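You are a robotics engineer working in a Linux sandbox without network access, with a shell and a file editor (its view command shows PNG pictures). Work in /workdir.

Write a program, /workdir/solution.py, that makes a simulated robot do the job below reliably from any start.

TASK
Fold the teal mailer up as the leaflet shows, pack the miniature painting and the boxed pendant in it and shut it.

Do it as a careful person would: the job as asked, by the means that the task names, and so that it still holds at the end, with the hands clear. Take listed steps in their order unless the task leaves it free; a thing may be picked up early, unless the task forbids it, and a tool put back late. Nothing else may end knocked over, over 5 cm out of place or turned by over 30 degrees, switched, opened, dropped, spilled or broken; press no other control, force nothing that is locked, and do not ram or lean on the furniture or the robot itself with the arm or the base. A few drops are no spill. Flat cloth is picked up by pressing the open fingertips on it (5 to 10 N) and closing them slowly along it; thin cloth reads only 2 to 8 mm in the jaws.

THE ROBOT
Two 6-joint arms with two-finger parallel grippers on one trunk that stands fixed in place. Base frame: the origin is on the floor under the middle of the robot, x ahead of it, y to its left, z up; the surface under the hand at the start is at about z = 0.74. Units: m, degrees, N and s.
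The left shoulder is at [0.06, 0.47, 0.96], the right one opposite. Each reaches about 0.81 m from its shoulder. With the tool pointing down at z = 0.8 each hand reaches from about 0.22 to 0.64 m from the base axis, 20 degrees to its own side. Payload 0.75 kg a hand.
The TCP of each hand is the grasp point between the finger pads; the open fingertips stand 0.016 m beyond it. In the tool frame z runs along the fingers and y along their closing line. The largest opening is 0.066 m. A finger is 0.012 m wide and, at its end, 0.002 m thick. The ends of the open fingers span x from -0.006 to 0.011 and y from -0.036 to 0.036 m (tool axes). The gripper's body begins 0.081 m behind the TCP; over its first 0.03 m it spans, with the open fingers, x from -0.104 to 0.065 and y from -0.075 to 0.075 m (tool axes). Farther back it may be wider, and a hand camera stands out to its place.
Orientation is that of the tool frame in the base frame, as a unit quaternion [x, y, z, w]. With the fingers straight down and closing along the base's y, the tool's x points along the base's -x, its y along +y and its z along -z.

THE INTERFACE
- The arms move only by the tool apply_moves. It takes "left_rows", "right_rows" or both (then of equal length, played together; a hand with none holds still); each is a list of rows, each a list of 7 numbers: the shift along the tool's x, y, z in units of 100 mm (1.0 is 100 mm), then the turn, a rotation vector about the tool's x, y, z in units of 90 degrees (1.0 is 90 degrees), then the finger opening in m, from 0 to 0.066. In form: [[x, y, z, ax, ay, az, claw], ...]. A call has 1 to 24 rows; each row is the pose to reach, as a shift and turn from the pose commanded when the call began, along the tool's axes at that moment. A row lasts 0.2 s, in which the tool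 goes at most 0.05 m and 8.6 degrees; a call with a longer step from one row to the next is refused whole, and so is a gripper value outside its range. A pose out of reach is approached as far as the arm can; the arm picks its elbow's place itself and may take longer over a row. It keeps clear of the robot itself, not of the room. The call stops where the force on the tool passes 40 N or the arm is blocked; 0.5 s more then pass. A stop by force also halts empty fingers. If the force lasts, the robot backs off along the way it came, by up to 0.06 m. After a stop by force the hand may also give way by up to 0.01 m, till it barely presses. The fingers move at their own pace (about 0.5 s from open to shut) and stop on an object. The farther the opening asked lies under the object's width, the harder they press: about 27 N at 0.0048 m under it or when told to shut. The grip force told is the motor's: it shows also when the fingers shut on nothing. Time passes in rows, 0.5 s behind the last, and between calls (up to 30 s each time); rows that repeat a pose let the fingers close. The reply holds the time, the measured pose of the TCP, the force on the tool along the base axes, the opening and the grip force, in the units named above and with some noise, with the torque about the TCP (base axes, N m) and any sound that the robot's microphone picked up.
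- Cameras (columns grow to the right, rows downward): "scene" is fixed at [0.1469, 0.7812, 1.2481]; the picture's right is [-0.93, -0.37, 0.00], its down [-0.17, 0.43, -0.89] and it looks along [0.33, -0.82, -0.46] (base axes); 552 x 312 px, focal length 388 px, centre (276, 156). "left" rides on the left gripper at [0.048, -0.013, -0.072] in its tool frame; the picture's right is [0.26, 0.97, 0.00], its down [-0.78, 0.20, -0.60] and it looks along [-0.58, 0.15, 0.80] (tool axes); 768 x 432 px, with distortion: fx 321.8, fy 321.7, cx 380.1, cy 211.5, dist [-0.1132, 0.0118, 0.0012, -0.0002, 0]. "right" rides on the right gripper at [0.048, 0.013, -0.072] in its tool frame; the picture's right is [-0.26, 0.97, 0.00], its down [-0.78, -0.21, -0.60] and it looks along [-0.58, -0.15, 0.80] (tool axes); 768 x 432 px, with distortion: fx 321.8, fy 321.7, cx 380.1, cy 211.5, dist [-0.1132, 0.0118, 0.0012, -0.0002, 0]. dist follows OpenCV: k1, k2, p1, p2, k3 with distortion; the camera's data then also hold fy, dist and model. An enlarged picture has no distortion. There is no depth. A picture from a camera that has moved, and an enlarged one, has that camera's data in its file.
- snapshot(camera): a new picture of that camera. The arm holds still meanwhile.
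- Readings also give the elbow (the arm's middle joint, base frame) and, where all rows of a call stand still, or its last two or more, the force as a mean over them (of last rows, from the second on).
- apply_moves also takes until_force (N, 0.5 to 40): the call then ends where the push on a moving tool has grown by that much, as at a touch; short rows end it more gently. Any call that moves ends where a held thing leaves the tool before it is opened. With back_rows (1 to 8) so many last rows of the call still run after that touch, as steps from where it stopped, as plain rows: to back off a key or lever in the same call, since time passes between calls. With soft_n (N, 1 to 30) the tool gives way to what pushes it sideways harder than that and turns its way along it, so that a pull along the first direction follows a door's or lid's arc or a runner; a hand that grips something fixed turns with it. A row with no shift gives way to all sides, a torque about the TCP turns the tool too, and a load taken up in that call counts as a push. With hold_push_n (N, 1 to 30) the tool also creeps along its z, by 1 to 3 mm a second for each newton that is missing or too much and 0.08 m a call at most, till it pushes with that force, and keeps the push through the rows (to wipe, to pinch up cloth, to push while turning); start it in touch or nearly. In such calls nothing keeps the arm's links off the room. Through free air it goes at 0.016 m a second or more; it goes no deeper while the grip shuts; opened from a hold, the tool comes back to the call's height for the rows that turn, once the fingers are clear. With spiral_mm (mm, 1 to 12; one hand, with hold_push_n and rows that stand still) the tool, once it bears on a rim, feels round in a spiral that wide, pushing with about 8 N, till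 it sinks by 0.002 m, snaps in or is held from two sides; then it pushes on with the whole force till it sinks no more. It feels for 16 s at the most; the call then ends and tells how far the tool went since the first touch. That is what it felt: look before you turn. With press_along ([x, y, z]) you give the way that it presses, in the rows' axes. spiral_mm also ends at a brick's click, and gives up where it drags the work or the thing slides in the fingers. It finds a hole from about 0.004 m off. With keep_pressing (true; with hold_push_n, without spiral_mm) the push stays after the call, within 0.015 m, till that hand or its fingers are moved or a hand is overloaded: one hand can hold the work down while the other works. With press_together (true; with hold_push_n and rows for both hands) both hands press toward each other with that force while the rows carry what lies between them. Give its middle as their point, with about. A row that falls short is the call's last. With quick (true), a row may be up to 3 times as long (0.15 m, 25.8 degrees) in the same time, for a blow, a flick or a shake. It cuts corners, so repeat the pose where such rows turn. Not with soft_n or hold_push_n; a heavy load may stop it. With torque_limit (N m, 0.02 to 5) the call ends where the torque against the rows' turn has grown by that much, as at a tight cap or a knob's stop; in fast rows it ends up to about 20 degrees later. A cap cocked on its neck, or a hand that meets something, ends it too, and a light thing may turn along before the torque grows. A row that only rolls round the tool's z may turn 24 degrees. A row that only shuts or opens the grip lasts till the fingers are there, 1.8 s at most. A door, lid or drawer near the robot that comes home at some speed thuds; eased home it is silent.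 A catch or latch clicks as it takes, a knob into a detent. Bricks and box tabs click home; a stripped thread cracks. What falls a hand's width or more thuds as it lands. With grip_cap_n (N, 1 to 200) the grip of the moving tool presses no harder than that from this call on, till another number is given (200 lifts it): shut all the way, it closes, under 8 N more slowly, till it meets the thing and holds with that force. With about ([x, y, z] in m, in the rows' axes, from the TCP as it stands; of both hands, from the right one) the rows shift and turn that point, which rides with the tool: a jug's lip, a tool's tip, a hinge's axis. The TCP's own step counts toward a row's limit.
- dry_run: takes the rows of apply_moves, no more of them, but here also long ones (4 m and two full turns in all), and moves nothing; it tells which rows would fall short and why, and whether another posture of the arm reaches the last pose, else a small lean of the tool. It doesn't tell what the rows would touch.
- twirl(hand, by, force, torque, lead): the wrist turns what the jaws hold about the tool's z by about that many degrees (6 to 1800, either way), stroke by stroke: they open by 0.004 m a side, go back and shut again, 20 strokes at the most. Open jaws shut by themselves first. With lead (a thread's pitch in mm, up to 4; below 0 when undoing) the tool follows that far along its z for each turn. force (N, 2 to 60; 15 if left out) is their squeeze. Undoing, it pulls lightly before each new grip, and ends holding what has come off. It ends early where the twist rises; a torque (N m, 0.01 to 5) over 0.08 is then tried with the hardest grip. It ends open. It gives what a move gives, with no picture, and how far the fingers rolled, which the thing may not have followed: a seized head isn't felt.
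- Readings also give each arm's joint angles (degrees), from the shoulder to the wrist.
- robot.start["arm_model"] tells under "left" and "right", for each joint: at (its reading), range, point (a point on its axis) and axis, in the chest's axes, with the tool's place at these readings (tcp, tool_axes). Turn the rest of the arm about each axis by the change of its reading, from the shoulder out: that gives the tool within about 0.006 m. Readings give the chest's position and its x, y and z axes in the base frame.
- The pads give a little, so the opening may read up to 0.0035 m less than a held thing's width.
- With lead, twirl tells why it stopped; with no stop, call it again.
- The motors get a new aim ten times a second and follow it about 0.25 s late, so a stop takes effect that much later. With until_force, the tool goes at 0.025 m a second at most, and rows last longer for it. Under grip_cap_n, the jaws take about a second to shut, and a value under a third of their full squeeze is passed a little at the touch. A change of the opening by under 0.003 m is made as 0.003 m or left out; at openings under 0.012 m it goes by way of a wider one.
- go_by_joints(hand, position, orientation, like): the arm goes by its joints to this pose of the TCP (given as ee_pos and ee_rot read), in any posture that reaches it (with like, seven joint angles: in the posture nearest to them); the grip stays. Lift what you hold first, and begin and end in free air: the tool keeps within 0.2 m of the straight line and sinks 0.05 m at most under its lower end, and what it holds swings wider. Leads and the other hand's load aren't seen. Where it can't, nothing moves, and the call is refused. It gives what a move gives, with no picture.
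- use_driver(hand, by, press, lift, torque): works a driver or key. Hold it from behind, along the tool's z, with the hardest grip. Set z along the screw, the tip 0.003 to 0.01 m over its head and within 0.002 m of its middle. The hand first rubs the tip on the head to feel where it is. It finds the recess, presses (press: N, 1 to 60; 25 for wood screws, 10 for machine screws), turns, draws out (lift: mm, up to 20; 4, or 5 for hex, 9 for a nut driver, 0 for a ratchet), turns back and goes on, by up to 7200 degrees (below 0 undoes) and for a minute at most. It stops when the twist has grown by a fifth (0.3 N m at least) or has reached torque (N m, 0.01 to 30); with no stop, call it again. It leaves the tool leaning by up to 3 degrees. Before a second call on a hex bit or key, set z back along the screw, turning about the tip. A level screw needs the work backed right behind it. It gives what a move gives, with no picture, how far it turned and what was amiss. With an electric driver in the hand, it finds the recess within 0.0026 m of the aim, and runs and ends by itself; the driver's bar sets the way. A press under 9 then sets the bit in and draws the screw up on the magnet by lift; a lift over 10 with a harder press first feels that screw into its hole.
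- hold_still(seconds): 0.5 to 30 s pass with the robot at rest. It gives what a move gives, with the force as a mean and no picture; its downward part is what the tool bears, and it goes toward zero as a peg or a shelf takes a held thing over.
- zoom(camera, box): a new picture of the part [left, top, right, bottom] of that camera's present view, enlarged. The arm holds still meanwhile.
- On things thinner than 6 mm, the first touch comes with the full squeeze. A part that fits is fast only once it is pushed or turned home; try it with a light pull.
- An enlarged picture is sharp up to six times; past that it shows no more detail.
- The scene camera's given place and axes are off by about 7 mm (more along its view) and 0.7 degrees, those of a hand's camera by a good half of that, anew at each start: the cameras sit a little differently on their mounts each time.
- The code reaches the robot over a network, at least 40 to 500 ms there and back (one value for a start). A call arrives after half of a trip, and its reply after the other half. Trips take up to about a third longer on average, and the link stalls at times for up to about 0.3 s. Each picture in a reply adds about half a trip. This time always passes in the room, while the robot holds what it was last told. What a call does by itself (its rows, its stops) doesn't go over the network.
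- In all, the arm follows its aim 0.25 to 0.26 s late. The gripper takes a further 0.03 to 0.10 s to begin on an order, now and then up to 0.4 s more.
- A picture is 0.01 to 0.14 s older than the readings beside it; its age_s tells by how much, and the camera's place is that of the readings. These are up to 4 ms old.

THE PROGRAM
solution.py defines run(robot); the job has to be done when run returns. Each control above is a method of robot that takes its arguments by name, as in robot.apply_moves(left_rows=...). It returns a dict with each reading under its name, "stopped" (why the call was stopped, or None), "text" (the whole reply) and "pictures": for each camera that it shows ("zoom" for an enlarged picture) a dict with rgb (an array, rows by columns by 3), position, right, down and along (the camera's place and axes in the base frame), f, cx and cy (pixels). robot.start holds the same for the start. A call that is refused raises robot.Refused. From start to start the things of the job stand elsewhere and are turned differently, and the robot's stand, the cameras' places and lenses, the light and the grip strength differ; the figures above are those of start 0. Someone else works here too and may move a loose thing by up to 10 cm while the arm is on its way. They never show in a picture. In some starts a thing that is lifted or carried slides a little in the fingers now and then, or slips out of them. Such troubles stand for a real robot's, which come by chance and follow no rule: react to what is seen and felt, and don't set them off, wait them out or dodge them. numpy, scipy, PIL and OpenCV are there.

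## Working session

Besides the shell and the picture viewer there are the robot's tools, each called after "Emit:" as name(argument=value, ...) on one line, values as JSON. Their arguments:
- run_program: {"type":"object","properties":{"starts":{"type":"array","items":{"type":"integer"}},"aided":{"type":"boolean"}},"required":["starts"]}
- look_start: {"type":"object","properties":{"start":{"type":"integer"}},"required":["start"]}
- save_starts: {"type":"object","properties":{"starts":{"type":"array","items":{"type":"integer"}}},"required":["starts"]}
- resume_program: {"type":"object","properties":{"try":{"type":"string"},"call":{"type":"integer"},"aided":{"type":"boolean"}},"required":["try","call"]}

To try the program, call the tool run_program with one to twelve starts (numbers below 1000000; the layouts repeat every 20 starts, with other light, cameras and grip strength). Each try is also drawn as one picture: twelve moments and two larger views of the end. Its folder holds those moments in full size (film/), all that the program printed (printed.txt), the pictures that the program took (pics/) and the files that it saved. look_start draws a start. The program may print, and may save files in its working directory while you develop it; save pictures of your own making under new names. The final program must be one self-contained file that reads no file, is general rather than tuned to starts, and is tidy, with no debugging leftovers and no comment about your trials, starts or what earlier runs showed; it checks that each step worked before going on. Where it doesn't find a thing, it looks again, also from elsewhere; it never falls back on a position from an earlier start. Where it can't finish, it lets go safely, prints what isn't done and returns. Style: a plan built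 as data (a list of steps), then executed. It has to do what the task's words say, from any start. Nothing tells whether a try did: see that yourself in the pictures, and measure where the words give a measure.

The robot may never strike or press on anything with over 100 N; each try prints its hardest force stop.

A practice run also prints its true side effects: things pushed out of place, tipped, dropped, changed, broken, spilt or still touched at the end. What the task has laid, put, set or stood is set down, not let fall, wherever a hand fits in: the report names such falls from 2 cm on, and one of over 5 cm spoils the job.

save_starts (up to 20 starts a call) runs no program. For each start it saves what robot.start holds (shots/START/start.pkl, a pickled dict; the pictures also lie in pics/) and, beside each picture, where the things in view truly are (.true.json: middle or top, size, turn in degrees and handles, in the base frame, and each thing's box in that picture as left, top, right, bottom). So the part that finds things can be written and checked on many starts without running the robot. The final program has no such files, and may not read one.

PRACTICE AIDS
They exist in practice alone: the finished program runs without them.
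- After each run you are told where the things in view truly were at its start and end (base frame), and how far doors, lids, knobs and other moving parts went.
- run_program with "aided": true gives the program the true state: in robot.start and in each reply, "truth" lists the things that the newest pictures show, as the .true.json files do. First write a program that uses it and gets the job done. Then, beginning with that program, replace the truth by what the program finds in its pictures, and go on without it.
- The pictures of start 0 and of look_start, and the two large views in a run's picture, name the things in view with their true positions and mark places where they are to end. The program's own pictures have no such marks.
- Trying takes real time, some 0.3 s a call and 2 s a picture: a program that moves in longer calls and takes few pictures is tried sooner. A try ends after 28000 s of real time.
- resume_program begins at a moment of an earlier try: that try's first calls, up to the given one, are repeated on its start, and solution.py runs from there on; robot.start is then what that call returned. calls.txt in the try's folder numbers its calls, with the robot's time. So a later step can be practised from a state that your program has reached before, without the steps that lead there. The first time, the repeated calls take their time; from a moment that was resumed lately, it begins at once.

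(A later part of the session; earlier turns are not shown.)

```bash
cd /workdir; wc -l dev/*.py; grep -n "^def \|^class \|^    def " dev/job.py; cat tmp/ed.py; cat dev/mk.sh
```

```text
    54 dev/aid.py
   298 dev/bench.py
    16 dev/c1.py
   255 dev/core.py
   230 dev/core_046.py
   129 dev/dbg.py
    21 dev/e1.py
    18 dev/e10.py
    20 dev/e11.py
     7 dev/e12.py
    25 dev/e13.py
    21 dev/e14.py
    28 dev/e15.py
    25 dev/e16.py
    22 dev/e17.py
    19 dev/e18.py
    17 dev/e19.py
    24 dev/e2.py
    12 dev/e20.py
    21 dev/e21.py
    31 dev/e22.py
    36 dev/e23.py
    35 dev/e24.py
    23 dev/e3.py
    19 dev/e4.py
    21 dev/e5.py
    19 dev/e6.py
    20 dev/e7.py
    26 dev/e8.py
    28 dev/e9.py
    50 dev/geo.py
    45 dev/h6.py
   860 dev/job.py
    31 dev/lib0.py
    81 dev/lib1.py
   109 dev/lib2.py
     7 dev/loc.py
    28 dev/off.py
    77 dev/s1.py
    87 dev/s1b.py
   108 dev/s2.py
   178 dev/s3.py
   275 dev/s4.py
   275 dev/s4_ok046.py
   313 dev/see.py
   166 dev/sim.py
    67 dev/vis.py
    16 dev/vt.py
  4293 total
18:def swung(hinge, point, deg):
23:def posed(points, poses):
30:def up(deg):
35:def squared(R, item):
41:def side_hinges(hand):
45:class Job(Bench):
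48:    def __init__(self, robot):
58:    def survey(self):
90:    def choose_places(self):
109:    def route(self, place):
118:    def clearance(self, points, item):
126:    def is_handy(self, item):
130:    def lies_ready(self, name):
136:    def parking_place(self, hand, item):
142:    def move_aside(self, name):
154:    def pick(self, hand, item, R):
176:    def set_down(self, hand, place):
182:    def lies_at(self, place, leeway=0.008):
187:    def drag(self, place):
221:    def tow(self, route):
246:    def has_shifted(self):
253:    def worker(self, side, hold):
277:    def braced(self, hand, *stops, speed):
286:    def track(self, hand, stops, speed, most, leeway=0.016):
295:    def catch(self, hand, edge, outward, R, push):
306:    def is_bent(self, name, least):
310:    def is_lifted(self, name, x, y, least):
316:    def crease_front_wall(self):
328:    def fold_front_wall(self):
356:    def behind_lid(self, box, angle, force=0, overlap=15):
365:    def reach_behind_lid(self, hand, angle):
373:    def crease_back_wall(self):
394:    def lift_back_wall(self):
407:    def fold_back_wall(self):
420:    def is_upright(self, wall):
423:    def straighten_front_wall(self, side):
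435:    def straighten_back_wall(self, side):
445:    def lid_pose(self):
450:    def lid_is_clear(self):
455:    def straighten_lid(self, side):
472:    def fold_ear(self, side, end):
498:    def crease_side(self, side):
511:    def roll_side(self, side):
561:    def scoop_side(self, hand):
572:    def seat_side(self, hand, R):
593:    def press_side(self, hand):
602:    def is_rolled(self, side):
607:    def has_clicked(self, side):
610:    def is_locked(self, side):
622:    def fold_wing(self, side):
650:    def is_packed(self, name):
660:    def pack(self, name):
677:    def lid_worker(self):
681:    def bend_tuck_flap(self):
709:    def shut_lid(self):
750:    def is_shut(self):
756:    def relax(self, hand):
762:    def let_go(self, hand):
774:    def back_off(self, hand):
779:    def recover(self):
790:    def carry_out(self, step):
816:def make_plan():
817:    def fold(text, action, hinge, least, place=None, **more):
850:def run(robot):
def sub(f, a, b, n=1):
    s=open(f).read(); assert s.count(a)>=1, (f,a); assert n==0 or s.count(a)==n, (f,a,s.count(a)); open(f,'w').write(s.replace(a,b))
def rep(f, start, end, new):
    s=open(f).read(); i=s.index(start); j=s.index(end,i+1); open(f,'w').write(s[:i]+new+s[j:])
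S,B,J,C,D='dev/see.py','dev/bench.py','dev/job.py','dev/core.py','dev/dbg.py'
#!/bin/bash
# mk.sh [UPTO]  -> debug build ; mk.sh final -> final build ; mk.sh exp FILE -> debug build with an experiment
cd /workdir
if [ "$1" = final ]; then cat dev/core.py dev/see.py dev/bench.py dev/job.py > solution.py
elif [ "$1" = exp ]; then (cat dev/core.py dev/see.py dev/bench.py dev/job.py dev/dbg.py; echo "UPTO = 99"; cat $2) > solution.py
else (cat dev/core.py dev/see.py dev/bench.py dev/job.py dev/dbg.py; echo "UPTO = ${1:-99}") > solution.py; fi
python3 -c "compile(open('solution.py').read(),'s','exec')"
```

```bash
cd /workdir; sed -n 1,305p dev/job.py
```

```text
X, Y, Z = np.eye(3)
FRONT_HINGE, BACK_HINGE = ((0, -51.4, 1.5), -X), ((0, 51.6, 1.5), X)
SIDE_HINGE, INNER_HINGE = ((88.3, 0, 1.5), -Y), ((149, 0, 1.5), -Y)
DRAG_SPOTS = [(118, 0), (118, 35), (118, -35), (103, 76), (103, -76), (55, 150)]
# Where the wrists (of the hand that lifts the lid, and of the other) and the lowest parts of the hands get to
# while the front and back wall are raised.
LEAD_WRISTS = [(154, 187, 216), (89, 118, 178), (170, -70, 290)]
OTHER_WRISTS = [(-13, -13, 215), (-32, -60, 250), (-100, -15, 240)]
LOW_PARTS = [(-7, -160), (-62, -160)]
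STAND = 0.186
LID_ANGLES = [(lid, flap) for lid, flap in product(range(-5, 95, 3), range(24, 113, 8)) if lid < 66 or 165 < lid + flap < 184]
SIDE_ANGLES = [(outer, *rolled) for outer in range(0, 91, 10)
               for rolled in ((8, 8), (20, 30), (45, 45), (30, 80), (60, 60), (70, 80), (89, 89))]


def swung(hinge, point, deg):
    origin, axis = hinge
    return origin + turn(axis, deg) @ (np.array(point, float) - origin)


def posed(points, poses):
    """These points (mm, mailer frame) at each pose (x, y, yaw) of the mailer."""
    c, s = np.cos(poses[..., 2:]), np.sin(poses[..., 2:])
    x, y, z = np.divide([(*p, 0)[:3] for p in points], 1000).T
    return np.stack([poses[..., :1] + c * x - s * y, poses[..., 1:2] + s * x + c * y, TABLE + z + 0 * c], -1)


def up(deg):
    """Along a flap that is tipped this far from upright toward the front."""
    return np.array([0, -sin(deg), cos(deg)])


def squared(R, item):
    """By how many degrees these tool axes have to turn to close across the item."""
    turned = np.degrees(item.state[2] - np.arctan2(R[1, 1], R[0, 1]))
    return (turned + item.symmetry / 2) % item.symmetry - item.symmetry / 2


def side_hinges(hand):
    return [f'{hand.name} {part}' for part in ('outer wall', 'wall top', 'inner wall')]


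class Job(Bench):
    """The steps of the job, and the tests that tell whether each is done."""

    def __init__(self, robot):
        super().__init__(robot)
        self.outline = np.unique(self.mailer.rims[::6, 1:3] * 1000, axis=0)
        self.surveyed, self.lid_sank, self.lead = False, False, 1
        self.places, self.slots, self.clicks_before = {}, {}, {}
        self.dragged = set()    # walls that other folds may have pulled outward
        self.vantages = cycle([SIDE_LOOKOUT, *LOOKOUTS])

    # Getting ready

    def survey(self):
        hands = list(self.hands.values())
        for trim in (self.scene_trim, *(hand.trim for hand in hands)):
            trim[:] = 0
        for hand in hands:
            hand.restart(hand.command)
        self.overview = View(self.take(self.robot.snapshot(camera='scene'))['pictures']['scene'], self.scene_trim)
        first = [self.overview, *map(self.hand_view, hands)]
        if not self.find_blank(first):
            self.withdraw(*hands, lookout=next(self.vantages), target=np.array([0.38, 0, TABLE]))
            raise Trouble('the flat mailer cannot be found')
        shift = np.clip(0.6 * (self.mailer.centre - [0.35, 0, TABLE]), [0, -0.05, 0], [0.04, 0.05, 0])
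        views = []
        for tip, camera, toward, by in SURVEY_POSES:
            self.fly(*[(hand, beside(hand, *tip) + shift, leaning(hand.side * camera + 180, hand.side * toward, by), OPEN)
                       for hand in hands])
            views += map(self.hand_view, hands)
        views.append(self.scene_view(self.mailer, 0.04))
        if not self.calibrate(views):
            raise Trouble('the pictures of the mailer do not agree')
        for hand in hands:
            hand.restart(hand.command)
        for view in first:
            view.settle(0)
        self.withdraw(*hands)
        for item in self.items.values():
            if not self.read_item(item, first + views[:2], 0.096, ALL_OVER):
                self.find(item)
        self.map_table(first + views)
        self.choose_places()
        self.surveyed = True

    def choose_places(self):
        """Where the mailer is to lie while its walls are raised and afterwards, clear of all else and within reach."""
        home = np.array([max(0.36, self.edge + 0.06), 0, -np.pi / 2])
        poses = home + np.mgrid[-0.05:0.021:0.005, -0.1:0.101:0.01, -0.5:0.51:0.05].reshape(3, -1).T
        scores = {}
        for lead in (1, -1):
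            reach = [np.linalg.norm(posed(np.multiply(wrists, [lead, 1, 1]), poses) - shoulder(side), axis=2).max(1)
                     for side, wrists in ((lead, LEAD_WRISTS), (-lead, OTHER_WRISTS))]
            p, R = forward(-lead, self.hands[-lead].joints(np.array([0.27, 0, TABLE + 0.02]), leaning(90 * lead, 0, 0)))
            misread = (p - 0.095 * R[:, 2])[0] - 0.27
            margins = [0.585 - np.maximum(*reach), self.room_at(posed(self.outline, poses)).min(1) - 0.008,
                       posed(np.multiply(LOW_PARTS, [lead, 1]), poses)[..., 0].min(1) + misread - STAND - 0.003,
                       poses[:, 0] - self.edge - 0.05]
            scores[lead] = np.min(margins, 0).clip(None, 0.006) - 0.02 * np.linalg.norm((poses - home) * [1, 1, 0.2], axis=1)
        self.lead = max(scores, key=lambda lead: scores[lead].max())
        self.places = {'flat': poses[scores[self.lead].argmax()], 'home': home}
        for item, slot in zip(sorted(self.items.values(), key=lambda item: item.state[1]), (35, -35)):
            self.slots[item] = slot

    def route(self, place):
        """Poses on the mailer's way there, bowed toward the robot as far as other things call for."""
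        start, t = self.mailer.state[:3], np.linspace(0, 1, 23)[:, None]
        way = self.places[place] - start
        routes = np.array([start + way * t - np.sin(np.pi * t) * [bow, 0, 0]
                           for bow in np.arange(0, min(0.061, 0.001 + 0.5 * np.linalg.norm(way * [1, 1, 0.2])), 0.01)])
        room = self.room_at(posed(self.outline, routes)).min(2)[:, 1:-1].clip(0, 0.024)
        return routes[(room.sum(1) * (place == 'flat')).round(3).argmax()]

    def clearance(self, points, item):
        """How far the item, at these places, keeps from where the mailer and the fingers still have to go."""
        walls_up = self.mailer['back wall'] > 45
        poses = self.route('home') if walls_up else np.r_[self.route('flat'), [self.places['home']]]
        swept = posed([p for p in self.outline if p[1] < 110 or not walls_up], poses).reshape(-1, 3)
        fingers = posed([(x, y) for x in (-262, -230, 230, 262) for y in (-30, 0)], self.places['home'])
        return np.linalg.norm(points[:, None, :2] - np.r_[swept, fingers][:, :2], axis=2).min(1) - item.radius

    def is_handy(self, item):
        x, y = item.state[:2]
        return 0.35 < x < 0.48 and 0.22 < abs(y) < 0.5 and abs(squared(leaning(0, 0, 0), item)) < 25

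    def lies_ready(self, name):
        item = self.items[name]
        self.look()
        self.find(item)
        return self.is_handy(item) and self.clearance(item.centre[None], item)[0] > 0.006

    def parking_place(self, hand, item):
        spots = np.mgrid[0.36:0.46:0.01, 0.26:0.48:0.01, TABLE:1].reshape(3, -1).T * [1, -hand.side, 1]
        margins = [self.clearance(spots, item) - 0.012, self.room_at(spots) - item.radius, spots[:, 0] - self.edge - 0.055,
                   *(np.linalg.norm(spots - other.centre, axis=1) - 0.11 for other in self.items.values() if other is not item)]
        return spots[(np.min(margins, 0).clip(None, 0.008) - 0.02 * np.linalg.norm(spots - [0.38, 0, TABLE], axis=1)).argmax()]

    def move_aside(self, name):
        item = self.items[name]
        hand = self.hands[-1 if item.state[1] > 0 else 1]
        place = self.parking_place(hand, item)
        R = leaning(180, 0, np.interp(item.state[0], [0.24, 0.31, 0.48, 0.56], [25, 0, 0, -25]))
        self.pick(hand, item, R)
        self.go(hand, (hand.aim() + 0.012 * Z,), speed=0.006)
        self.fly((hand, place + 0.018 * Z, R))
        self.set_down(hand, place)
        self.go(hand, (place + 0.08 * Z,), speed=0.02)
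        self.withdraw(hand)

    def pick(self, hand, item, R):
        """Grip the item with the tool leant as in R, and turned as little from R as will do."""
        def grip():
            return yawed(squared(R, item)) @ R

        hand.finger = 0
        clear_of_lid = hand.box.along(0, -0.035, 0) * (item.floor > TABLE)
        self.fly((hand, item.centre + 0.11 * Z + clear_of_lid, grip(), OPEN))
        for height, leeway in ((0.045, 0.035), (0.03, 0.008)):
            before = item.centre
            if not self.read_item(item, [self.hand_view(hand), self.scene_view(item, 0.1)], 0.12):
                raise Trouble(f'the {item.name} is not under the hand')
            if np.linalg.norm(item.centre - before) > leeway:
                raise Trouble(f'the {item.name} has been moved')
            self.fly((hand, item.centre + height * Z, grip()))
        self.go(hand, (item.centre + 0.006 * Z,), speed=0.008)
        hand.squeeze = 0.02
        self.go(hand, (None, None, item.width), rest=3)
        if not -0.007 < hand.opening - item.width < 0.003:
            raise Trouble(f'the {item.name} is not in the fingers')
        hand.load, item.floor = item, TABLE

    def set_down(self, hand, place):
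        self.go(hand, (place + 0.005 * Z,), speed=0.004, rest=1)
        item, hand.load, hand.squeeze = hand.load, None, 0.0
        item.state[:3] = *place[:2], np.arctan2(*hand.goal[1][1::-1, 1])
        self.go(hand, *[(None, None, item.width + more) for more in (-0.003, -0.003, 0.0005, 0.0005, 0.004)], rest=1)

    def lies_at(self, place, leeway=0.008):
        self.look()
        off = self.mailer.state[:3] - self.places[place]
        return max(np.hypot(*off[:2]), 0.145 * abs(off[2])) < leeway

    def drag(self, place):
        """Slide the mailer along under a fingertip of each hand."""
        self.release()
        route, walls_up = self.route(place), self.mailer['front wall'] > 3
        if max(self.mailer['left outer wall'], self.mailer['right outer wall']) > 15:
            return self.tow(route)
        route = route[abs(route[:, 2] - route[0, 2]) < 0.62]
        spots = [(side * x, y) for x, y in DRAG_SPOTS[:1 if walls_up else None] for side in HAND_OF]
        tracks = posed(spots, route).transpose(1, 0, 2) + 0.003 * Z
        margin = {side: np.minimum(tracks[..., 0] - 0.27,
                                   0.57 - np.linalg.norm(tracks + [0, -0.09 * side, 0.2] - shoulder(side), axis=2)).min(1)
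                  for side in HAND_OF}
        apart = (tracks[:, None, :, 1] - tracks[None, :, :, 1]).min(2)
        score = np.minimum(np.minimum.outer(margin[-1], margin[1]), apart - 0.14).clip(None, 0.01) + 0.01 * apart
        paths = {}
        for hand, k in zip(self.hands.values(), np.unravel_index(score.argmax(), score.shape)):
            way = unit(np.gradient(tracks[k], axis=0))
            paths[hand] = [(p, yawed(np.degrees(pose[2]) + 90 if walls_up else 0) @ leaning(180, -90 * hand.side, 25), 0.0,
                            5.3 * d - 12 * Z) for p, d, pose in zip(tracks[k], way, route)]
            hand.finger = 0
        for height in (0.06, 0.012):
            self.fly(*[(hand, stops[0][0] + height * Z, *stops[0][1:3]) for hand, stops in paths.items()])
        if self.has_shifted():
            raise Trouble('the mailer has been moved')
        self.play({hand: hand.path([stops[0][:1], (None, None, None, -12 * Z)], 0.005, rest=1) for hand, stops in paths.items()})
        self.play({hand: hand.path(stops[:1], 1) for hand, stops in paths.items()})
        self.play(paths)
        self.mailer.state[:3] = route[-1]
        for _ in range(2):
            self.play({hand: hand.path([(None, None, None, hand.push + np.clip(0.7 * hand.missing_push(), -4, 4) * [1, 1, 0])])
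                       for hand in paths})
        self.play({hand: hand.path([(None, None, None, -12 * Z), (None,), (hand.aim() + 0.07 * Z,)]) for hand in paths})
        self.withdraw(*paths)

    def tow(self, route):
        """Pinch the front wall and draw the mailer along by it."""
        hand, slope = self.hands[-1 if self.mailer.point('base', 0, -51)[1] > 0 else 1], self.mailer['front wall']
        box, hand.finger = hand.box, 0

        def stop(height, gap=0.003):
            return box.at(swung(FRONT_HINGE, (25, -51.4 - 42 - height, 1.5), slope)), box.tool(270, 90 - slope, 10, -1), gap

        self.fly((hand, box.at(130, -60, 130), *stop(0, 0.03)[1:]))
        self.fly((hand, *stop(45, 0.03)))
        if self.has_shifted():
            raise Trouble('the mailer has been moved')
        self.go(hand, stop(0, 0.03), speed=0.012)
        hand.squeeze = 0.004
        self.go(hand, stop(0), rest=3)
        stops = []
        for pose in route[::2]:
            self.mailer.state[:3] = pose
            stops.append(stop(7))
        self.go(hand, *stops, stop(2), speed=0.008, rest=1)
        hand.squeeze = 0.0
        self.go(hand, stop(2, 0.03), rest=1)
        self.go(hand, stop(45, 0.03), (box.at(130, -60, 130),), speed=0.02)
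        self.withdraw(hand)

    def has_shifted(self):
        before = self.mailer.state[:3].copy()
        self.look()
        return np.linalg.norm((self.mailer.state[:3] - before) * [1, 1, 0.12]) > 0.007

    # Holding and pushing

    def worker(self, side, hold):
        """The hand on this side, once the other one pins the mailer."""
        hand, (lean, gap, push, way) = self.hands[-side], HOLDS[hold]

        def is_within(mm):
            self.look()
            return np.linalg.norm(hand.box.local(hand.tip())[:2] - way[3][:2]) < mm

        if (self.holder, self.holding) != (hand, hold) or not is_within(12 if push else 4):
            self.release()
            self.look()
            box, hand.finger = hand.box, 0
            self.fly((hand, box.at(way[0]), box.lean(*lean), gap))
            self.fly((hand, box.at(way[1])))
            if self.has_shifted():
                self.fly((hand, box.at(way[1]), box.lean(*lean)))
            self.fly((hand, box.at(way[2])))
            self.go(hand, (box.at(way[3]),), speed=0.005)
            self.go(hand, (None, None, None, -push * Z), rest=1)
            self.holder, self.holding = hand, hold
        if not is_within(12):
            raise Trouble('the holding finger is not on its spot')
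        return self.hands[side]

    def braced(self, hand, *stops, speed):
        """Go through the stops while the holding hand leans against the push."""
        paths, holder = {hand: hand.path(stops, speed)}, self.holder
        if holder:
            back = holder.box.along(Y)
            share = 0.5 * np.outer(back, back) if self.holding == 'behind' else np.diag([0.7, 0.7, 0])
            paths[holder] = [(holder.aim(), holder.goal[1], holder.gap, holder.push * Z - share @ push) for *_, push in paths[hand]]
        self.play(paths)

    def track(self, hand, stops, speed, most, leeway=0.016):
        """Go through the stops, adding what force was missing at the one before."""
        extra = np.zeros(3)
        for p, R, gap, push in stops:
            self.braced(hand, (p, R, gap, push + extra), speed=speed)
            extra = np.clip(extra + 0.65 * hand.missing_push(), -most, most)
            if np.linalg.norm(hand.tip() - hand.aim()) > leeway:
                raise Trouble(f'the {hand.name} hand is held up')

    def catch(self, hand, edge, outward, R, push):
        """Set an open finger down beside a flap's edge and press it against the edge."""
        box, out, edge = hand.box, 7 * heading(outward), np.array([*edge, 0.0])
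        hand.lead_with(R, box.along(out))
        self.fly((hand, box.at(edge + out + 40 * Z), R, OPEN))
        self.fly((hand, box.at(edge + out + 6 * Z)))
        self.go(hand, (box.at(edge + out - Z), None, None, -3 * Z), speed=0.003)
        edge[2] = min(box.local(hand.tip())[2] - 0.8, 2)
        self.braced(hand, (box.at(edge), None, None, box.along(push) * min(1, 5 / np.linalg.norm(push)) - 3 * Z),
                    (None, None, None, box.along(push) - 4 * Z), speed=0.03)
```

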